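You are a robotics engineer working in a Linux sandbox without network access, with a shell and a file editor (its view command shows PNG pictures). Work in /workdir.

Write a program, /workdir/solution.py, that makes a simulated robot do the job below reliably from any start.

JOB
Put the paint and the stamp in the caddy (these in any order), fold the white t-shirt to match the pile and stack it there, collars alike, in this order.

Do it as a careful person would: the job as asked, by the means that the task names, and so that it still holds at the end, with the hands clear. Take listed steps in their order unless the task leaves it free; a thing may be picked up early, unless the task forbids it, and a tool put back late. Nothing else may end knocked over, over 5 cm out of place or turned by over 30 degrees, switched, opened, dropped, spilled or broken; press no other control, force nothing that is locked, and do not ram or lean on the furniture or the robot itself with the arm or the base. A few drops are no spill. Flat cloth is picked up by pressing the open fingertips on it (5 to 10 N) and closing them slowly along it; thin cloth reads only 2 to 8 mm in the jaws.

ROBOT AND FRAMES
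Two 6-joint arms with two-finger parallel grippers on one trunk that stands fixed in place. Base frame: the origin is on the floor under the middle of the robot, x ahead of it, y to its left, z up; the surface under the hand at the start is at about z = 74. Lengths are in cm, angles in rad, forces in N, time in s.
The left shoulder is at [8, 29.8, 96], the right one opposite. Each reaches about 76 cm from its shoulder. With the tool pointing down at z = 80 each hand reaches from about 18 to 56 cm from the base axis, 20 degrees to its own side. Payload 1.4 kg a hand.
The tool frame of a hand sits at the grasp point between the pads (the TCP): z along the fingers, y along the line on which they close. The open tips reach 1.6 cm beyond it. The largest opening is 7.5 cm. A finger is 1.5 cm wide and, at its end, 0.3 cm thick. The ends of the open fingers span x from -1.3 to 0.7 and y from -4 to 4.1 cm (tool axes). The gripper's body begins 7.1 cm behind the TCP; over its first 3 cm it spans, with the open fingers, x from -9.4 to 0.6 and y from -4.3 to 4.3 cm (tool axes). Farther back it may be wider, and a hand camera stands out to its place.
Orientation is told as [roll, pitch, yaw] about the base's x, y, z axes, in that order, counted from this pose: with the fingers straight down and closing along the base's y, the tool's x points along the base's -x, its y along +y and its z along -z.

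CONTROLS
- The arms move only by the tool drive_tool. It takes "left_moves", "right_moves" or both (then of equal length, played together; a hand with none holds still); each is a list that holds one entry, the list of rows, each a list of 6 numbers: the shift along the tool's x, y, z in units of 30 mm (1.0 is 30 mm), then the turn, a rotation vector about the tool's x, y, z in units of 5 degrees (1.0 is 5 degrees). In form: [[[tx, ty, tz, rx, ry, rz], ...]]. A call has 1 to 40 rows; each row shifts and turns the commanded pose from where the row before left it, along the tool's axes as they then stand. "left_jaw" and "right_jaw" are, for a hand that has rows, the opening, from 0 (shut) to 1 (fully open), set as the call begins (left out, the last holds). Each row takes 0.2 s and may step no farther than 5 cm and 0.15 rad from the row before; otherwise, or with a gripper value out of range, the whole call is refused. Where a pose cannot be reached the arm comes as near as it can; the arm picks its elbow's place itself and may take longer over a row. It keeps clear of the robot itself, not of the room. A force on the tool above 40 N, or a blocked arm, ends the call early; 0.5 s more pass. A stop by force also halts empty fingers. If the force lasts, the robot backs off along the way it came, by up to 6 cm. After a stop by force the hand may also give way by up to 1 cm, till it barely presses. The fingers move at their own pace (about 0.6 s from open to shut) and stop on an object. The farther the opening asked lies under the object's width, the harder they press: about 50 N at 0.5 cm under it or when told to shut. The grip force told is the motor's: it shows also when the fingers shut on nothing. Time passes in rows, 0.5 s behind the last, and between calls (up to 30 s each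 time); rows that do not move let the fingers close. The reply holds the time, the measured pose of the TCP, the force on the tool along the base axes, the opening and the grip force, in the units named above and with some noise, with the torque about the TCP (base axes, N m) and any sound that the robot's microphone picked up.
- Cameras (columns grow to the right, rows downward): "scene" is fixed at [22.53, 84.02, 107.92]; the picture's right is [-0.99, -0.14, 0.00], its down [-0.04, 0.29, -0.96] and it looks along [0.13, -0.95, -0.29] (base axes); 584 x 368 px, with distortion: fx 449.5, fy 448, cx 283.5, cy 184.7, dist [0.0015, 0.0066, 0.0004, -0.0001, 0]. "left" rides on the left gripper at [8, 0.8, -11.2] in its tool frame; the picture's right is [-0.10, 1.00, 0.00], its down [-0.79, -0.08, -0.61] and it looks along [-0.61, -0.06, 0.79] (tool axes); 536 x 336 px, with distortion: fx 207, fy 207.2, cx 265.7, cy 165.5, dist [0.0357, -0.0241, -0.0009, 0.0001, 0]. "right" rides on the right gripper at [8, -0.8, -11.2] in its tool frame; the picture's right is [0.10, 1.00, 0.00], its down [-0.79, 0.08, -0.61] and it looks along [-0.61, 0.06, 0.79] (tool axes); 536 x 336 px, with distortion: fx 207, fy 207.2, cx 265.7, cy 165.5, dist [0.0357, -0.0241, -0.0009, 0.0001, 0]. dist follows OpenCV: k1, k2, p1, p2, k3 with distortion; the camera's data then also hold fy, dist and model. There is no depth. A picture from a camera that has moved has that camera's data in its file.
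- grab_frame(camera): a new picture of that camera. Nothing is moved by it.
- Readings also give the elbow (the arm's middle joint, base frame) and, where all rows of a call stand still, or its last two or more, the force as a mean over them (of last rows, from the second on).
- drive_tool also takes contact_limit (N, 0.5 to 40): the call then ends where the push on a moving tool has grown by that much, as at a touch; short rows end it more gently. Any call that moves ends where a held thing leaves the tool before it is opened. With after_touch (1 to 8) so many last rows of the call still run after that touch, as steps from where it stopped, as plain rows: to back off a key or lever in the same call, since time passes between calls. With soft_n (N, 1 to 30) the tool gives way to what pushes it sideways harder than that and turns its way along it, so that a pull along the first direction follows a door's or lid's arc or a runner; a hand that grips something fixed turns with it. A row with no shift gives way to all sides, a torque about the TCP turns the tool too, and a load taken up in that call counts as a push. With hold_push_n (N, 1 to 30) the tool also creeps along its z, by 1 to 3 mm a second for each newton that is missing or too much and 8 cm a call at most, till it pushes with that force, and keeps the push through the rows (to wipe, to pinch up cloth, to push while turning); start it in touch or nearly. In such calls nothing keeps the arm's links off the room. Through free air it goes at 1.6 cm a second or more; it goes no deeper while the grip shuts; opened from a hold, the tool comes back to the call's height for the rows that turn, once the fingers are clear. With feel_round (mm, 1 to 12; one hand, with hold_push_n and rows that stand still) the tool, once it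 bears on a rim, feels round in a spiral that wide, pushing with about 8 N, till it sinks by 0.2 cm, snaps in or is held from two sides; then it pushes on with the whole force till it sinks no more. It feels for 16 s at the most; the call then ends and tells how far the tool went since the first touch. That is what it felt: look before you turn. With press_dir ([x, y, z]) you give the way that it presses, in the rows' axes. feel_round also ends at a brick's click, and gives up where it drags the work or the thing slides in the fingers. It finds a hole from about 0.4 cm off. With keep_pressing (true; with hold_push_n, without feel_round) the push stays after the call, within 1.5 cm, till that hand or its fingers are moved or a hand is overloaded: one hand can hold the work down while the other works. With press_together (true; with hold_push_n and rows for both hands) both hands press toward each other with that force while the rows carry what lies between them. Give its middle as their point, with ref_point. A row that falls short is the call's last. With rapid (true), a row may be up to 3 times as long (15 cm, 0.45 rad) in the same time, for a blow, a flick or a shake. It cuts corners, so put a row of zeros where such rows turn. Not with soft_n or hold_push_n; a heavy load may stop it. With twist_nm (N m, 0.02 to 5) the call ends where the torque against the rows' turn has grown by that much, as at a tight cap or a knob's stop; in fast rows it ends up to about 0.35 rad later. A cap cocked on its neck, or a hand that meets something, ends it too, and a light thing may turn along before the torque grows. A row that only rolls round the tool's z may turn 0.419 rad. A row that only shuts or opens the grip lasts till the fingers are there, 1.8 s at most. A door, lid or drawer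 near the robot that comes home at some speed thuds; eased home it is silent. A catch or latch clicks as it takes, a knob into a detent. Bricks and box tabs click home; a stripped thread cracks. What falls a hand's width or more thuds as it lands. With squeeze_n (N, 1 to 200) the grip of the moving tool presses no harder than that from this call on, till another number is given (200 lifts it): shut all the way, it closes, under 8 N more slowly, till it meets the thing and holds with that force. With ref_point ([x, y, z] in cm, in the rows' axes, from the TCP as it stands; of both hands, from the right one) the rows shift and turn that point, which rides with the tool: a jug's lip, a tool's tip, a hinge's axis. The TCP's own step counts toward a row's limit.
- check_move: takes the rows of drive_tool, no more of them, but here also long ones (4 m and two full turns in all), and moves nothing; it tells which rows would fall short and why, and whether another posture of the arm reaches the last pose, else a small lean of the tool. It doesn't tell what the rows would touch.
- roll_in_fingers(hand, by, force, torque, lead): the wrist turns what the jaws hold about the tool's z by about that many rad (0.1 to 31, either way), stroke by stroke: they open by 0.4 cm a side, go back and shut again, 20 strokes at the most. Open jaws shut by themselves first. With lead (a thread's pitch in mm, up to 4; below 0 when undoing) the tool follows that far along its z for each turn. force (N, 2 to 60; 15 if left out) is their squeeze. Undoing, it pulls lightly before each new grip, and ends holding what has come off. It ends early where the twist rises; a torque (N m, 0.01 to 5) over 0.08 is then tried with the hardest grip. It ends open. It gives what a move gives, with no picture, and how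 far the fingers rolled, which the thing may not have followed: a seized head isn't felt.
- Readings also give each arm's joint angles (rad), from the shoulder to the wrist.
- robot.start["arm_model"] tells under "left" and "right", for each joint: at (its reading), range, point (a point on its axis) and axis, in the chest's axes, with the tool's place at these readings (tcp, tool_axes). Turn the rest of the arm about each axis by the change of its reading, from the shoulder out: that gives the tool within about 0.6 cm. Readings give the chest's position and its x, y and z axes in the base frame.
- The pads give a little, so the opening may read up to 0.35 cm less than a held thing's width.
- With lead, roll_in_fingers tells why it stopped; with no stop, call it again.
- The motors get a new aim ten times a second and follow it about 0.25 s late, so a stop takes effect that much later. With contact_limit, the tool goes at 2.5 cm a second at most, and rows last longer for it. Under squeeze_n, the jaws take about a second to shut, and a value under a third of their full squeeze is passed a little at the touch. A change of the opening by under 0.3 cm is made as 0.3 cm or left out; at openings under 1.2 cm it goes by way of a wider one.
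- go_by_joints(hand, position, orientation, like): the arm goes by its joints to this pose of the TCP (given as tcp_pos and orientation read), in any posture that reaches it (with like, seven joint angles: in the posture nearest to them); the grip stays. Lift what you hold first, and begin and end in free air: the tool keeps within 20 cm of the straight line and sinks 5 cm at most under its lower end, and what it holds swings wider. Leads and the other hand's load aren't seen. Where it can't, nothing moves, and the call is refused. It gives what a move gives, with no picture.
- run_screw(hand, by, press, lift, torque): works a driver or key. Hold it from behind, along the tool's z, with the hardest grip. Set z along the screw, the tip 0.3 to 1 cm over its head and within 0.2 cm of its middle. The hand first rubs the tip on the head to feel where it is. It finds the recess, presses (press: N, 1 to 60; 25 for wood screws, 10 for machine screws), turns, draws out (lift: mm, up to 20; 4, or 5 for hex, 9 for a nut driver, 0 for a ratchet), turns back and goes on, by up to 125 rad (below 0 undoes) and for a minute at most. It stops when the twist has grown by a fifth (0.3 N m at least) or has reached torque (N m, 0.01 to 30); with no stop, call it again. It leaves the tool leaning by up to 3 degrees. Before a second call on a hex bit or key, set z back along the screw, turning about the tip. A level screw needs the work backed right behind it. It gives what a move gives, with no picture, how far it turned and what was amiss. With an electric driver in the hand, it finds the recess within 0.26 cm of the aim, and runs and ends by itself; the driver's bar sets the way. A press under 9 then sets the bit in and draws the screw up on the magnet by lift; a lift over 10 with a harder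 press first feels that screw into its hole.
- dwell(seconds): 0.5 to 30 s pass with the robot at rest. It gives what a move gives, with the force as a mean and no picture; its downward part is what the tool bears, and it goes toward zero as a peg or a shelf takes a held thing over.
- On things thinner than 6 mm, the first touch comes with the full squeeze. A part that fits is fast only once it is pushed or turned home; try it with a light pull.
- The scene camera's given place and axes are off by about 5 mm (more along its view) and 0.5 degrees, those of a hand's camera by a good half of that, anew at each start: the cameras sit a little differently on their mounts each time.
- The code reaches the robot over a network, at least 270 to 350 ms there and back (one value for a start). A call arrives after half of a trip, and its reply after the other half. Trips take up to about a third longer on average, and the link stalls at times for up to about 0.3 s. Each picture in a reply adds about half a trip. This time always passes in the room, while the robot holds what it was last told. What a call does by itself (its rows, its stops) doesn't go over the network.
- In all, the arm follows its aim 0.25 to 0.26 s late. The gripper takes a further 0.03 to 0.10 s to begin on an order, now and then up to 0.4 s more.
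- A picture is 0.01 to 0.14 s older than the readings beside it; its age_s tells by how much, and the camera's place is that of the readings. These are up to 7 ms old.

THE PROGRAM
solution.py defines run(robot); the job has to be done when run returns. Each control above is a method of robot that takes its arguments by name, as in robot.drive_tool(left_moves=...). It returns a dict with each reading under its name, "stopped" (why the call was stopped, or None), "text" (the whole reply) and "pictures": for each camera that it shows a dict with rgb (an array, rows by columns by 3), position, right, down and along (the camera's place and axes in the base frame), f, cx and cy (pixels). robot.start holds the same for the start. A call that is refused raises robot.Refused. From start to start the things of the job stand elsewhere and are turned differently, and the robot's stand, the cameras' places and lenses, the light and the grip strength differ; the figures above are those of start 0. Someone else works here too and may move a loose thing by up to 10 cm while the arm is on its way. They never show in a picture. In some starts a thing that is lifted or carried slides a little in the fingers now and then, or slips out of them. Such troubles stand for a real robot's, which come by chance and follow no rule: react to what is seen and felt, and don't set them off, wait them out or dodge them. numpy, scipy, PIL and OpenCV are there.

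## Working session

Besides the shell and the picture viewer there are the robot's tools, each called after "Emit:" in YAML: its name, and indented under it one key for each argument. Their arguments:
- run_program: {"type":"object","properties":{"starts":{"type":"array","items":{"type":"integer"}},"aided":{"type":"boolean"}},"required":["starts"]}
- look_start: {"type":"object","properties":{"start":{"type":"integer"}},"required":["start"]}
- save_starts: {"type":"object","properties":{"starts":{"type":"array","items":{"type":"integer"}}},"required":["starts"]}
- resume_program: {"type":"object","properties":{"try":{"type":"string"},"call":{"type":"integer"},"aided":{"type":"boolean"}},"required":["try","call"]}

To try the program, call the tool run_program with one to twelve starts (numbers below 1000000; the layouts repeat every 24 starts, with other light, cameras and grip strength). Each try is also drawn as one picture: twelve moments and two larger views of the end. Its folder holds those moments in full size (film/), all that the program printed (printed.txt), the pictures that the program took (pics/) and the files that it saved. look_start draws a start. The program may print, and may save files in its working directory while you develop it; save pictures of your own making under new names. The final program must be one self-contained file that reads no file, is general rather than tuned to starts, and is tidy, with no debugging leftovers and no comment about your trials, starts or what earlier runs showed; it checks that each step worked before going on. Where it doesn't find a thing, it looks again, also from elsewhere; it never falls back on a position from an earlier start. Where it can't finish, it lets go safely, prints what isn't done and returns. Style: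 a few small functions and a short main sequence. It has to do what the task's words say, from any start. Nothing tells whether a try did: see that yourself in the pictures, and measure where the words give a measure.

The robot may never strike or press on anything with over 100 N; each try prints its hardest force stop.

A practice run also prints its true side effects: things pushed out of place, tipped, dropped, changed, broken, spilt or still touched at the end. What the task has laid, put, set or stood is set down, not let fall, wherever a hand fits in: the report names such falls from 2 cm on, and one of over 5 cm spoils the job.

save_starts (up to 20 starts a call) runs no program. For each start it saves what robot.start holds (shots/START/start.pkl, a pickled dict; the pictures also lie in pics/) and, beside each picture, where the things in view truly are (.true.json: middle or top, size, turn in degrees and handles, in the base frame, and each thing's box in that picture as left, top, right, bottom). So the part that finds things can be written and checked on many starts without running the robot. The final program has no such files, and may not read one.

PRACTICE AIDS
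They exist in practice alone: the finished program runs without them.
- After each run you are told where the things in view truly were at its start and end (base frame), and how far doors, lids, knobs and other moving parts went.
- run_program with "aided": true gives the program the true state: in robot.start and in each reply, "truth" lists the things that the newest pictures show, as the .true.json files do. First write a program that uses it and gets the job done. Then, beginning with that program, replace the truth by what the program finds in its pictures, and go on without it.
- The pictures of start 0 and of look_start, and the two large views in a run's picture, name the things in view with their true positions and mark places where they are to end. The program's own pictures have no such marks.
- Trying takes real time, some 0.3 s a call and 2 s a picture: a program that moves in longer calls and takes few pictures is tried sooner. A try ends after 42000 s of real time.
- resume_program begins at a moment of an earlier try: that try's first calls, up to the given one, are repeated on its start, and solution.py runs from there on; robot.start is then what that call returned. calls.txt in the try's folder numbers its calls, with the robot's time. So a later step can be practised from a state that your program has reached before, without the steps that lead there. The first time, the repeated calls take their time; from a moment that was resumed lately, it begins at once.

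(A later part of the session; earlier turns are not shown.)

```bash
cd /workdir/dev; wc -l p?_*.py; cat build.sh; cat p1_geom.py p2_vision.py
```

```text
  140 p1_geom.py
  255 p2_vision.py
  242 p3_rig.py
   30 p4_survey.py
  157 p5_things.py
  154 p6_stow.py
  166 p7_cloth.py
  125 p8_shirt.py
  155 p9_plan.py
  159 pa_move.py
  216 pb_fold.py
   44 pc_main.py
 1843 total
#!/bin/bash
cd /workdir/dev; cat p?_*.py devtools.py x0_begin.py x1_util.py x2_fold.py > core.py; cat core.py ${1:-/dev/null} > ../solution.py; python3 -m py_compile ../solution.py
"""Put the paint and the stamp in the caddy, then fold the white t-shirt and stack it on the pile.

Lengths are in cm.  "World" poses lie in a frame that is calibrated on the grain of the table;
"read" poses are those that the robot reports and is steered by.
"""
from contextlib import contextmanager, suppress
from itertools import permutations, product

import cv2
import numpy as np
from scipy import ndimage
from scipy.optimize import least_squares, minimize
from scipy.spatial import cKDTree
from scipy.spatial.distance import cdist
from scipy.spatial.transform import Rotation

HANDS = ("left", "right")
TABLE = 74.0
UP = np.array([0.0, 0.0, 1.0])


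class Failed(Exception):
    """A step that could not be done."""


class Missed(Exception):
    """A go at something that went wrong and may be repeated."""


# ---------------------------------------------------------------- geometry and the arms

BASE = {"left": np.array([6.0, 30.0, 96.0]), "right": np.array([6.0, -30.0, 96.0])}
UPPER, FORE, WRIST, KINK = 26.4, 25.22, 7.39, 0.2403
TOOL = np.array([4.39, 0.0, 16.65])
DOWN = np.diag([-1.0, 1.0, -1.0])
TIP = 1.6


def other(hand):
    return HANDS[hand == "left"]


def unit(v):
    return np.asarray(v, float) / (np.linalg.norm(v) + 1e-12)


def way(angle):
    return np.array([np.cos(angle), np.sin(angle)])


def heading(v):
    return float(np.arctan2(v[1], v[0]))


def perp(v):
    return np.array([-v[1], v[0]])


def wrap(angle):
    return (angle + np.pi) % (2 * np.pi) - np.pi


def at(xy, height):
    return np.array([xy[0], xy[1], TABLE + height])


def turn(vector):
    return cv2.Rodrigues(np.asarray(vector, float))[0]


class Site:
    """A frame on the table, or an array of them."""

    def __init__(self, origin, angle):
        self.origin, self.angle = np.asarray(origin, float), angle
        self.ahead = np.stack([np.cos(angle), np.sin(angle)], -1)
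        self.aside = self.ahead[..., ::-1] * [-1, 1]

    def __call__(self, ahead, aside):
        return self.origin + ahead * self.ahead + aside * self.aside

    def local(self, xy):
        return np.stack([(xy - self.origin) @ self.ahead, (xy - self.origin) @ self.aside], -1)

    def ends(self, ahead, half):
        """Places for both hands on a line across it: the left one `half` to the side, the right one opposite."""
        return {"left": self(ahead, half), "right": self(ahead, -half)}


def azimuth(hand, p):
    p = np.asarray(p)
    return np.arctan2(p[..., 1] - BASE[hand][1], p[..., 0] - BASE[hand][0])


def attitude(yaw, tilt=0.0, toward=None):
    """Tool axes: fingers down and turned by yaw, their tips swung by tilt toward a heading."""
    axis = -perp(way(yaw if toward is None else toward))
    return turn(np.r_[axis, 0] * tilt) @ turn(UP * yaw) @ DOWN


def joints(hand, p, R):
    """The joint angles of a pose, and how far inside their ranges they lie."""
    w = p - R @ TOOL - BASE[hand]
    swing = heading(w)
    M = turn(-UP * swing) @ R
    side, pitch = np.arcsin(np.clip(M[1, 2], -1, 1)), np.arctan2(M[0, 2], -M[2, 2])
    r, h = np.hypot(w[0], w[1]) - 2 - WRIST * np.sin(pitch), w[2] + WRIST * np.cos(pitch)
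    span = np.hypot(r, h)
    bend = np.arccos(np.clip((span ** 2 - UPPER ** 2 - FORE ** 2) / (2 * UPPER * FORE), -1, 1))
    lift = np.arctan2(r, h) - np.arctan2(FORE * np.sin(bend), UPPER + FORE * np.cos(bend))
    nod = np.pi - pitch - lift - bend - KINK
    roll = heading(np.array([-np.cos(pitch), 0, -np.sin(pitch)]) @ M)
    room = min((UPPER + FORE - span) / 12, lift + 1.536, 2.059 - lift, 2.6 - bend,
               1.536 - abs(nod), 1.536 - abs(side), 2.059 - abs(roll))
    return np.array([swing, lift, bend, nod, side, roll]), room


def chain(hand, q):
    """Shoulder, elbow, wrist, hand and TCP of an arm, and the tool's axes."""
    swing, lift, bend, nod, side, roll = q
    pitch = np.pi - nod - lift - bend - KINK
    steps = [(2, np.pi / 2), (UPPER, lift), (FORE, lift + bend), (WRIST, np.pi - pitch)]
    Z = turn(UP * swing)
    points = BASE[hand] + np.cumsum([[n * np.sin(a), 0, n * np.cos(a)] for n, a in steps], 0) @ Z.T
    R = Z @ turn([0, -pitch, 0]) @ turn([side, 0, 0]) @ turn([0, 0, roll]) @ DOWN
    return np.vstack([points, points[-1] + R @ TOOL]), R


# Expected sizes of an arm's errors: joint offsets, sag, shift of its base, camera mount.
ERROR_SIZE = np.array([.015, .01, .01, .06, .06, .06] + [.015, .015, .015, .01] + [2.5, 2.5, 1.]
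                      + [.005] * 3 + [.25] * 3)


def corrected(hand, pose, error, q=None):
    """Where a read pose truly lies, given the arm's errors."""
    q = joints(hand, *pose)[0] if q is None else q
    fore, pitch = np.sin(q[1] + q[2]), np.sin(q[1] + q[2] + q[3] + KINK)
    sag = error[6:10] * [np.sin(q[1]) + 0.6 * fore, fore, pitch, np.sin(q[5])]
    (read, read_axes), (true, true_axes) = chain(hand, q), chain(hand, q + error[:6] + np.r_[0, sag, 0])
    return pose[0] + true[-1] - read[-1] + error[10:13], true_axes @ read_axes.T @ pose[1]


# ---------------------------------------------------------------- pictures

class View:
    """A picture of a hand camera, with the readings of both arms when it was taken."""

    def __init__(self, rig, hand, picture):
        self.rig, self.hand, self.lens = rig, hand, picture
        self.read = {h: rig.read(h) for h in HANDS}
        self.opening = rig.opening(hand)
        axes = np.column_stack([picture[k] for k in ("right", "down", "along")])
        p, R = self.read[hand]
        self.mount = R.T @ (picture["position"] - p), R.T @ axes
        self.q = joints(hand, p, R)[0]
        rgb = np.asarray(picture["rgb"], np.float32) + 4
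        self.shade = np.log(rgb.mean(2))
        self.rgb = cv2.GaussianBlur(rgb, (0, 0), 0.8)
        self.clear = self.unhidden()
        self.known_hues = None

    def camera(self, error=None):
        error = self.rig.error[self.hand] if error is None else error
        p, R = corrected(self.hand, self.read[self.hand], error, self.q)
        return p + R @ (self.mount[0] + error[16:]), R @ turn(error[13:16]) @ self.mount[1]

    def pixels(self, points, camera=None, kind=np.float32):
        """Columns and rows at which points appear; far outside the picture if they don't."""
        p, R = camera or self.camera()
        c = (points - p) @ R
        x, y = (c[..., i] / np.maximum(c[..., 2], 1e-3) for i in (0, 1))
        k1, k2, p1, p2, k3 = self.lens["dist"]
        r2 = np.minimum(x * x + y * y, 3.0)
        bulge = 1 + r2 * (k1 + r2 * (k2 + r2 * k3))
        u = self.lens["f"] * (x * bulge + 2 * p1 * x * y + p2 * (r2 + 2 * x * x)) + self.lens["cx"]
        v = self.lens["fy"] * (y * bulge + 2 * p2 * x * y + p1 * (r2 + 2 * y * y)) + self.lens["cy"]
        return [np.clip(np.where(c[..., 2] > 0.5, w, -999), -999, 1999).astype(kind) for w in (u, v)]

    def unhidden(self):
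        """The pixels that show neither this hand's gripper, nor either arm, nor their shelf."""
        clear = np.ones(self.shade.shape, np.uint8)
        half = self.opening / 2
        solids = [[(x, s * (half + y), z) for x, y, z in
                   [(1, -.3, 2), (-1.6, -.3, 2), (1, .7, 2), (-1.6, .7, 2), (1.2, -.3, -7.5), (1.2, 3.6, -6.4),
                    (-9.6, -.3, -6.4), (-9.6, 3.6, -6.4)]] for s in (-1, 1)]
        solids.append([(x, y, z) for x in (1.2, -9.6) for y in (-5.4, 5.4) for z in (-6.6, -14)])
        for solid in solids:
            outline = np.column_stack(self.pixels(np.array(solid), self.mount))
            cv2.fillConvexPoly(clear, cv2.convexHull(outline.astype(np.int32)), 0)
        camera = self.camera()
        shelf = np.stack(np.meshgrid(np.linspace(-10, 16.3, 14), np.linspace(-44, 44, 45), [79.5, 86]), -1)
        outline = np.column_stack(self.pixels(shelf.reshape(-1, 3), camera))
        outline = outline[(np.abs(outline - [268, 168]) < [480, 400]).all(1)]
        if len(outline) > 2:
            cv2.fillConvexPoly(clear, cv2.convexHull(outline.astype(np.int32)), 0)
        for hand in HANDS:
            links, R = chain(hand, joints(hand, *self.read[hand])[0])
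            links = np.vstack([BASE[hand] - 10 * UP, links[:-1], links[-1] - R @ [3, 0, 4]])
            links = links[:3] if hand == self.hand else links
            for ball in np.linspace(links[:-1], links[1:], 8).reshape(-1, 3):
                depth = (ball - camera[0]) @ camera[1][:, 2]
                if depth > 7:
                    u, v = self.pixels(ball, camera)
                    stretch = np.linalg.norm(ball - camera[0]) / depth
                    cv2.circle(clear, (int(u), int(v)), int(6.5 * self.lens["f"] * min(stretch, 2) / depth), 0, -1)
        return cv2.erode(clear, np.ones((7, 7), np.uint8), borderValue=0)

    def hues(self, cast=None):
        """Log red/green, log blue/green and log brightness, all counted from the table's."""
        if cast is None and self.known_hues is not None:
            return self.known_hues
        red, green, blue = np.log(self.rgb).transpose(2, 0, 1)
        hues = np.dstack([red - green, blue - green, np.log(self.rgb.max(2))])
        hues[..., :2] -= self.rig.cast[self.hand] if cast is None else cast
        table = hues[(np.abs(hues[..., :2]).max(-1) < 0.06) & (hues[..., 2] > 4.3), 2]
        hues[..., 2] -= np.median(table) if len(table) > 2000 else 5.2
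        self.known_hues = hues if cast is None else None
        return hues

    def sample(self, image, points, camera=None):
        return cv2.remap(image.astype(np.float32), *self.pixels(points, camera), cv2.INTER_LINEAR)


def bare(hues):
    red, blue, light = np.moveaxis(hues, -1, 0)
    return (red > -0.13) & (red < 0.3) & (abs(blue - 0.33 * red) < 0.075) & (light > -1.2)


def white(hues):
    red, blue, light = np.moveaxis(hues, -1, 0)
    return (red < -0.17) & (red > -0.55) & (abs(blue + 0.09) < 0.12) & (light > -1.1)


def yellow(hues):
    red, blue, light = np.moveaxis(hues, -1, 0)
    return (blue < -0.45) & (red < -0.28 - 0.2 * blue) & (light > -1.6)


def teal(hues):
    red, blue, light = np.moveaxis(hues, -1, 0)
    return (red < -0.75) & (blue > -0.1) & (light > -1.8)


def scarlet(hues):
    red, blue, light = np.moveaxis(hues, -1, 0)
    return (red > 0.5) & (blue < 0.55) & (light > -0.7)


def wooden(hues):
    red, blue, light = np.moveaxis(hues, -1, 0)
    return (blue < -0.24) & (red > -0.28 - 0.2 * blue) & (red < 0.45) & (light > -1.1)


def colour_cast(views):
    """The table's hue in a camera: the reddest of the commonest hues."""
    hues = np.vstack([v.hues(cast=0.0)[(v.clear > 0) & (v.rgb.max(2) > 66)] for v in views])
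    edges = np.arange(-0.8, 1.2, 0.02)
    count = ndimage.gaussian_filter(np.histogram2d(hues[:, 0], hues[:, 1], (edges, edges))[0], 1)
    peaks = np.argwhere((count == ndimage.maximum_filter(count, 7)) & (count > 0.15 * count.max()))
    return edges[peaks[np.argmax(peaks.sum(1))]] + 0.01


class Grid:
    """A raster on the table: rows run along x, columns along y."""

    def __init__(self, low, high, cell):
        self.low, self.cell = np.asarray(low, float), cell
        axes = [np.arange(a, b, cell) for a, b in zip(low, high)]
        self.xy = np.stack(np.meshgrid(*axes, indexing="ij"), -1)

    def points(self, height=0.0):
        return np.dstack([self.xy, np.full(self.xy.shape[:2], TABLE + height)])

    def place(self, index):
        return self.low + np.asarray(index) * self.cell

    def value(self, image, xy):
        index = np.moveaxis((np.asarray(xy, float) - self.low) / self.cell, -1, 0)
        flat = ndimage.map_coordinates(image.astype(np.float32), index.reshape(2, -1), order=1)
        return flat.reshape(index.shape[1:])

    def disc(self, radius):
        size = 2 * int(round(radius / self.cell)) + 1
        return cv2.getStructuringElement(cv2.MORPH_ELLIPSE, (size, size))

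    def opened(self, mask, radius):
        return cv2.morphologyEx(mask.astype(np.uint8), cv2.MORPH_OPEN, self.disc(radius)) > 0

    def closed(self, mask, radius):
        return cv2.morphologyEx(mask.astype(np.uint8), cv2.MORPH_CLOSE, self.disc(radius)) > 0

    def distance(self, mask):
        """Distance to the outline of a mask: negative inside it."""
        return (ndimage.distance_transform_edt(~mask) - ndimage.distance_transform_edt(mask)) * self.cell


def largest(mask):
    labels, count = ndimage.label(mask)
    return labels == 1 + np.argmax(np.bincount(labels.ravel())[1:]) if count else mask


def convex(mask):
    corners = [cv2.convexHull(np.argwhere(mask)[:, ::-1].astype(np.int32))] if mask.any() else []
    return cv2.fillPoly(np.zeros(mask.shape, np.uint8), corners, 1) > 0


def from_above(views, grid, height):
    """The hues on a level plane, each from the view that shows it best, and how well (0: not at all)."""
    points = grid.points(height)
    best, hues = np.zeros(points.shape[:2], np.float32), np.zeros(points.shape, np.float32)
    for view in views:
        camera = view.camera()
        ray = points - camera[0]
        worth = (view.sample(view.clear, points, camera) > 0.99) * ray[..., 2] ** 2 / (ray ** 2).sum(-1) ** 1.5
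        seen = view.sample(view.hues(), points, camera)
        better = (worth > best) & (seen[..., 2] > -1.8)
        hues[better], best[better] = seen[better], worth[better]
    return hues, best


def printed(grid, hues, cloth):
    """The places well inside a piece of cloth whose hue isn't the cloth's own."""
    inner = grid.distance(cloth) < -1.3
    plain = np.median(hues[inner], 0) if inner.any() else np.zeros(3)
    return grid.xy[inner & (np.linalg.norm((hues - plain)[..., :2], axis=-1) > 0.25) & (hues[..., 2] > -1.1)]


# ---------------------------------------------------------------- calibration on the table's grain

def grain(view, grid):
    """The table's fine grain as a view shows it from above, and where it does."""
    points, camera = grid.points(), view.camera()
    usable = cv2.erode((bare(view.hues()) & (view.clear > 0)).astype(np.uint8), np.ones((5, 5), np.uint8))
    steep = np.linalg.norm(points - camera[0], axis=-1) < 2.2 * (camera[0][2] - TABLE)
    mask = ((view.sample(usable, points, camera) > 0.99) & steep).astype(np.float32)

    def mean(image, sigma):
        return cv2.GaussianBlur(image * mask, (0, 0), sigma) / (cv2.GaussianBlur(mask, (0, 0), sigma) + 1e-3)

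    shade = view.sample(view.shade, points, camera)
    fine = cv2.GaussianBlur((shade - mean(shade, 3)) * mask, (0, 0), 0.7)
    return fine / (np.sqrt(mean(fine ** 2, 6)) + 1e-3) * mask, cv2.blur(mask, (25, 25))


def matches(first, second, search):
    """Raster places of patches of grain in one view, and where they lie in another."""
    (a, a_cover), (b, b_cover), half = first, second, 12
    found = []
    for i, j in np.argwhere((a_cover[::16, ::16] > 0.95) & (b_cover[::16, ::16] > 0.7)) * 16:
        reach = half + search
        if min(i, j, a.shape[0] - 1 - i, a.shape[1] - 1 - j) < reach:
            continue
        fit = cv2.matchTemplate(b[i - reach:i + reach + 1, j - reach:j + reach + 1],
                                a[i - half:i + half + 1, j - half:j + half + 1], cv2.TM_CCORR)
        r, c = np.unravel_index(np.argmax(fit), fit.shape)
        if 0 < min(r, c) and max(r, c) < 2 * search and fit[r, c] > 0.3 * (2 * half + 1) ** 2:
            peak = [(up - down) / (2 * (2 * fit[r, c] - up - down))
                    for down, up in (fit[[r - 1, r + 1], c], fit[r, [c - 1, c + 1]])]
            found.append([i, j, i + r - search + peak[0], j + c - search + peak[1]])
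    found = np.array(found).reshape(-1, 4)
    if len(found) < 9:
        return found[:0]
    agreed = cv2.findHomography(found[:, :2], found[:, 2:], cv2.RANSAC, 1.2)[1].ravel() > 0
    return found[agreed] if agreed.sum() >= 9 else found[:0]


def calibrate(rig, views, search):
    """Fit the errors of both arms so that all views agree on the grain; return what is left over."""
    grid = Grid((-5, -90), (95, 70), 0.25)
    grains, cameras = [grain(v, grid) for v in views], [v.camera() for v in views]
    pairs, rays = [], []
    for i in range(len(views)):
        for j in range(i):
            found = matches(grains[i], grains[j], int(search / grid.cell))
            for match in found[::max(1, len(found) // 12)]:
                pairs.append((i, j))
                rays.append([(at(grid.place(index), 0) - cameras[k][0]) @ cameras[k][1]
                             for k, index in ((i, match[:2]), (j, match[2:]))])
    pairs, rays = np.array(pairs).reshape(-1, 2), np.array(rays)
    sides = np.array([HANDS.index(v.hand) for v in views])
    if len(pairs) < 100 or np.count_nonzero(sides[pairs[:, 0]] != sides[pairs[:, 1]]) < 20:
        return np.inf

    def misfit(x):
        errors = dict(zip(HANDS, x.reshape(2, -1) * ERROR_SIZE))
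        p, R = map(np.array, zip(*[v.camera(errors[v.hand]) for v in views]))
        d = np.einsum("nkij,nkj->nki", R[pairs], rays)
        spots = p[pairs][..., :2] + d[..., :2] * ((TABLE - p[pairs][..., 2]) / d[..., 2])[..., None]
        rest = [corrected(h, (BASE[h] + [35, 0, -12], DOWN), errors[h])[0] - BASE[h] - [35, 0, -12] for h in HANDS]
        return np.r_[(spots[:, 0] - spots[:, 1]).ravel() / 0.5, x, np.ravel(rest) / 0.5]

    x = np.concatenate([rig.error[h] / ERROR_SIZE for h in HANDS])
    fit = least_squares(misfit, x, loss="soft_l1", max_nfev=15)
    rig.error = dict(zip(HANDS, fit.x.reshape(2, -1) * ERROR_SIZE))
    return 0.5 * np.median(np.linalg.norm(fit.fun[:2 * len(pairs)].reshape(-1, 2), axis=1))
```

```bash
cd /workdir/dev; cat p3_rig.py p4_survey.py
```

```text
# ---------------------------------------------------------------- moving

# Balls (x, y, z, radius) that cover the parts of an arm, each in the axes of its part.
LINKS = [np.linspace([0, 0, 6, 5.2], [0, 0, 28, 5.2], 5),
         np.vstack([np.linspace([-7.5, 0, 2.5, 4.6], [0.8, 0, 24, 4.0], 7)]
                   + [np.linspace([-4.8, y, 1.2, 2.7], [-2.1, y / 4, 11.3, 2.7], 4) for y in (-8, 8)]),
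         np.array([(0, -1.1, 1, 4), (0, 1.1, 1, 4), (-6.3, 0, 5, 3.4), (-6.7, 0, 7.8, 3.4)])]
PALM = np.array([(-4.4, 0, z, 3.1) for z in (-19.6, -15.5, -11.5)] + [(8.4, 0, -12, 1.8), (4, 0, -12.5, 1.3)]
                + [(x, y, -6.9, 1.5) for x in (-8.2, -1.6) for y in (-5.1, -1.7, 1.7, 5.1)])
FINGER = np.array([(-0.2, 0.3, 1.2, 0.9), (-1.8, 0.4, -1.2, 1.3), (-4.5, 0.8, -3.3, 1.3), (-7.8, 1.2, -5.2, 1.2),
                   (-0.4, 1.4, -4.6, 1.4)])


def arm_balls(hand, pose, opening):
    """The balls of an arm at a pose: those of its links, of its palm, and last those of its fingers."""
    q = joints(hand, *pose)[0]
    finger = FINGER + [0, opening / 2, 0, 0]
    frames = [turn(UP * q[0]) @ turn([0, angle, 0]) for angle in (q[1], q[1] + q[2], q[1:4].sum() + KINK)] + [pose[1]]
    parts = LINKS + [np.vstack([PALM, finger, finger * [1, -1, 1, 1]])]
    return np.vstack([np.column_stack([origin + balls[:, :3] @ axes.T, balls[:, 3]])
                      for origin, axes, balls in zip([*chain(hand, q)[0][:3], pose[0]], frames, parts)])


class Rig:
    """The robot, steered by world poses: pairs of a TCP and the tool's axes."""

    def __init__(self, robot):
        self.robot, self.now = robot, robot.start
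        self.error = {h: np.zeros(len(ERROR_SIZE)) for h in HANDS}
        self.cast = {h: np.zeros(2) for h in HANDS}
        self.aim = {h: self.read(h) for h in HANDS}
        self.table, self.shirt, self.things, self.obstacles = None, None, {}, {}
        self.mounts = {h: View(self, h, robot.start["pictures"][h]).mount[0] for h in HANDS}

    def note(self, thing):
        self.things[thing.kind], self.obstacles[thing.kind.name] = thing, thing.posts()
        return thing

    @contextmanager
    def ignoring(self, *names):
        """Leave some obstacles out of account for a while."""
        hidden = {name: self.obstacles.pop(name) for name in names if name in self.obstacles}
        try:
            yield
        finally:
            self.obstacles = hidden | self.obstacles

    def read(self, hand):
        R = Rotation.from_euler("xyz", self.now[hand + "_orientation"]).as_matrix() @ DOWN
        return np.array(self.now[hand + "_tcp_pos"], float), R

    def pose(self, hand):
        return corrected(hand, self.read(hand), self.error[hand])

    def opening(self, hand):
        return self.now[hand + "_opening"]

    def as_read(self, hand, pose):
        p, R = pose
        for _ in range(3):
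            q, Q = corrected(hand, (p, R), self.error[hand])
            p, R = p + pose[0] - q, pose[1] @ Q.T @ R
        return p, R

    def stance(self, hand, pose, opening):
        """The arm's balls at a pose, and its room: above zero where it's clear of its shelf, the table and the things."""
        p, R = corrected(hand, pose, self.error[hand])
        read = 2 * pose[0] - p, pose[1] @ R.T @ pose[1]
        room, balls = joints(hand, *read)[1], arm_balls(hand, read, opening)
        lower = balls[len(LINKS[0]):]
        gaps = np.linalg.norm(np.maximum(np.abs(lower[:, :3]) - [16.6, 43.7, 87], 0), axis=1)
        xy, height = (lower[:, :2] + pose[0][:2] - read[0][:2]), lower[:, 2] + pose[0][2] - read[0][2] - TABLE
        gaps = np.minimum(gaps, np.where((lower[:, :3] - read[0]) @ read[1][:, 2] < -4, height - 0.5, np.inf))
        for posts in self.obstacles.values():
            aside = np.maximum(cdist(xy, posts[:, :2]) - posts[:, 2], 0)
            gaps = np.minimum(gaps, np.hypot(aside, np.maximum(height[:, None] - posts[:, 3], 0)).min(1) - 0.5)
        return min(room, (gaps - lower[:, 3] - 0.5).min() / 10), balls

    def room(self, hand, pose, opening=4.5):
        return self.stance(hand, pose, opening)[0]

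    def look(self, hand):
        """A picture, taken again if the arm had not yet come to rest."""
        for _ in range(3):
            view = View(self, hand, self.robot.grab_frame(camera=hand)["pictures"][hand])
            if np.linalg.norm(view.mount[0] - self.mounts[hand]) < 0.3:
                break
            self.now = self.robot.dwell(seconds=0.5)
        return view

    def drive(self, paths, jaws=None, pressing=False, **options):
        """Play lists of read poses, one row for each; tell whether they ran to their end."""
        count = max(map(len, paths.values()))
        options.update({h + "_jaw": float(np.clip(width / 7.5, 0, 1)) for h, width in (jaws or {}).items()})
        for first in range(0, count, 40):
            for hand, path in paths.items():
                rows = []
                for k in range(first, min(first + 40, count)):
                    (p, R), (q, Q) = self.aim[hand], path[min(k, len(path) - 1)]
                    spin = Rotation.from_matrix(R.T @ Q).as_rotvec(degrees=True)
                    rows.append(np.r_[R.T @ (q - p) / 3, spin / 5].tolist())
                    self.aim[hand] = q, Q
                options[hand + "_moves"] = [rows]
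            self.now = self.robot.drive_tool(**options)
            whole = not self.now["stopped"] and "out of reach" not in self.now["text"]
            for hand in paths:
                if not whole or "hold_push_n" in options:
                    self.aim[hand] = self.read(hand)
                elif not pressing:
                    self.aim[hand] = between(self.aim[hand], self.read(hand), 0.4)
            if not whole:
                return False
        return True

    def move(self, goals, step=3.0, swing=0.12, hold=0, **options):
        """Take hands in step through their lists of world poses, along straight lines."""
        legs = {h: [self.aim[h]] + [self.as_read(h, pose) for pose in poses] for h, poses in goals.items()}
        paths = {h: [] for h in goals}
        for k in range(min(map(len, legs.values())) - 1):
            rows = max(rows_for(leg[k], leg[k + 1], step, swing) for leg in legs.values())
            for hand, leg in legs.items():
                paths[hand] += [between(leg[k], leg[k + 1], (i + 1) / rows) for i in range(rows)]
        return self.drive({h: path + path[-1:] * hold for h, path in paths.items()}, **options)

    def travel(self, goals, height=13.0, **options):
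        """Take empty hands to world poses by their joints, over whatever stands on the table."""
        paths = {}
        for hand, goal in goals.items():
            stops = [self.aim[hand], self.as_read(hand, goal)]
            for end, where in ((stops[0], 1), (stops[-1], -1)):
                if end[0][2] < TABLE + height and np.linalg.norm((stops[0][0] - stops[-1][0])[:2]) > 3:
                    stops.insert(where, raised(hand, end, TABLE + height))
            paths[hand] = sum((by_joints(hand, a, b) for a, b in zip(stops, stops[1:])), [])
        if len(paths) == 2:
            orders = [paths] + [{h: paths[h], other(h): [self.aim[other(h)]] * len(paths[h]) + paths[other(h)]} for h in HANDS]
            paths = min(orders, key=crowding)
        return self.drive(paths, **options)

    def settle(self, goals, within=0.25):
        """Make up for what friction holds the hands back by."""
        for _ in range(2):
            off = {h: [goal] for h, goal in goals.items() if np.linalg.norm(self.pose(h)[0] - goal[0]) > within}
            if not off:
                return
            self.aim.update({h: self.read(h) for h in off})
            self.move(off)

    def grip(self, jaws, rows=3, **options):
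        return self.drive({h: [self.aim[h]] * rows for h in jaws}, jaws, pressing=True, **options)


def gaps_between(left, right):
    """The gap between the two arms, for each set of balls of the left one and each of the right."""
    left, right = np.array(left), np.array(right)
    spans = cdist(left[..., :3].reshape(-1, 3), right[..., :3].reshape(-1, 3)).reshape(left.shape[:2] + right.shape[:2])
    return (spans - left[0, :, 3, None, None] - right[0, :, 3]).min((1, 3))


def apart(poses, opening=7.5):
    return gaps_between(*[[arm_balls(h, poses[h], opening)] for h in HANDS])[0, 0]


def crowding(paths):
    """By how much, summed over the rows of two paths, the arms come nearer to each other than is comfortable."""
    return sum(max(0, 7 - apart({h: path[min(k, len(path) - 1)] for h, path in paths.items()})) ** 2
               for k in range(max(map(len, paths.values()))))


def choose(rig, options, opening):
    """From each hand's list of (cost, pose): the poses that are best together, and the least room they leave."""
    rooms, costs, balls, poses = [], [], [], []
    for hand in sorted(options):
        found = [(*rig.stance(hand, pose, opening), cost, pose) for cost, pose in options[hand]]
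        found = sorted(found, key=lambda o: o[2] - min(o[0], 0.1))[:50]
        for column, values in zip((rooms, balls, costs, poses), zip(*found)):
            column.append(values)
    rooms, costs = list(np.meshgrid(*rooms, indexing="ij")), np.meshgrid(*costs, indexing="ij")
    if len(options) == 2:
        rooms.append((gaps_between(*balls) - 1) / 35)
    worth = np.minimum(rooms, 0.1).sum(0) + 3 * np.minimum(rooms, 0.02).sum(0) - np.sum(costs, 0)
    best = np.unravel_index(np.argmax(worth), worth.shape)
    return {h: found[k] for h, found, k in zip(sorted(options), poses, best)}, np.min(rooms, 0)[best]


def between(a, b, share):
    spin = Rotation.from_matrix(a[1].T @ b[1]).as_rotvec()
    return a[0] + share * (b[0] - a[0]), a[1] @ turn(share * spin)


def rows_for(a, b, step, swing):
    angle = Rotation.from_matrix(a[1].T @ b[1]).magnitude()
    return max(1, int(np.ceil(max(np.linalg.norm(b[0] - a[0]) / step, angle / swing))))


def raised(hand, pose, z):
    """A pose straight above another, leaning outward as far as the arm needs for it."""
    p = np.array([*pose[0][:2], z])
    axis = np.r_[-perp(way(azimuth(hand, p))), 0]
    poses = [(p, turn(axis * lean) @ pose[1]) for lean in np.arange(0, 0.9, 0.05)]
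    return next((pose for pose in poses if joints(hand, *pose)[1] > 0.03), poses[-1])


def by_joints(hand, a, b):
    """Rows from one pose to another along which the joints turn evenly."""
    qa, qb = joints(hand, *a)[0], joints(hand, *b)[0]
    if rows_for(a, b, 20, 0.5) == 1:
        rows = rows_for(a, b, 4, 0.14)
        return [between(a, b, (i + 1) / rows) for i in range(rows)]
    for rows in range(rows_for(a, b, 4.5, 0.14), 200):
        path = [a] + [(p[-1], R) for p, R in (chain(hand, q) for q in np.linspace(qa, qb, rows + 1)[1:-1])] + [b]
        path = [(np.array([*p[:2], max(p[2], min(a[0][2], b[0][2]))]), R) for p, R in path]
        if all(rows_for(s, t, 4.8, 0.145) == 1 for s, t in zip(path, path[1:])):
            return path[1:]
    raise Failed("no way for the arm")


def outlook(hand, swing, radius, height, yaw=0.0, tilt=0.0):
    """A pose given round an arm's base, in degrees that count toward the robot's middle."""
    swing, yaw = np.radians([swing, swing + yaw]) * (1 if hand == "right" else -1)
    return at(BASE[hand][:2] + radius * way(swing), height), attitude(yaw, np.radians(tilt), swing)


def vantage(rig, hand, xy, distance=32.0, twist=0.0):
    """The pose from which a hand's camera looks most steeply down on a place, or None."""
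    bearing = azimuth(hand, xy)
    for tilt in np.arange(-0.3, 1.0, 0.08):
        for share in (1.0, 0.85):
            R = attitude(bearing + twist, tilt, bearing)
            p = at(xy, 0) - R @ (distance * share * np.array([-0.29, 0, 0.96]) + [8, 0, -11.2])
            if p[2] > TABLE + 12.5 and rig.room(hand, (p, R), 7.5) > 0.09:
                return p, R
    return None


def nearer(xy):
    return "left" if xy[1] > 0 else "right"


def parked(hand):
    return outlook(hand, -10 if hand == "left" else -35, 24, 26)


# ---------------------------------------------------------------- the first look round

TOUR = [(-10, 30, 27, 0, 0), (5, 44, 19, -55, 3), (20, 57, 17, 0, 30), (30, 45, 15, 65, 5),
        (35, 30, 27, 0, 0), (52, 50, 15, -30, 12), (55, 36, 25, -65, 0), (45, 33, 16, 20, -15)]
WIDE_TOUR = [(-30, 43, 20, 50, 2), (-45, 30, 27, 0, 0), (-80, 34, 25, 0, 0)]


def tour(rig):
    """Pictures of the whole table, from both hands."""
    views = []
    rig.travel({h: parked(h) for h in HANDS}, jaws={h: 7.5 for h in HANDS})
    for hand in HANDS:
        for stop in TOUR[::-1] + WIDE_TOUR if hand == "right" else TOUR:
            rig.travel({hand: outlook(hand, *stop)})
            views.append(rig.look(hand))
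        rig.travel({hand: parked(hand)})
    return views


def survey(rig):
    """Look the table over and calibrate both arms on these pictures."""
    for widest in (5.5, 8.0, 11.0):
        views = tour(rig)
        rig.cast = {h: colour_cast([v for v in views if v.hand == h]) for h in HANDS}
        calibrate(rig, views, widest)
        if calibrate(rig, views, 2.5) < 0.6:
            return views
    raise Failed("the arms could not be calibrated")
```

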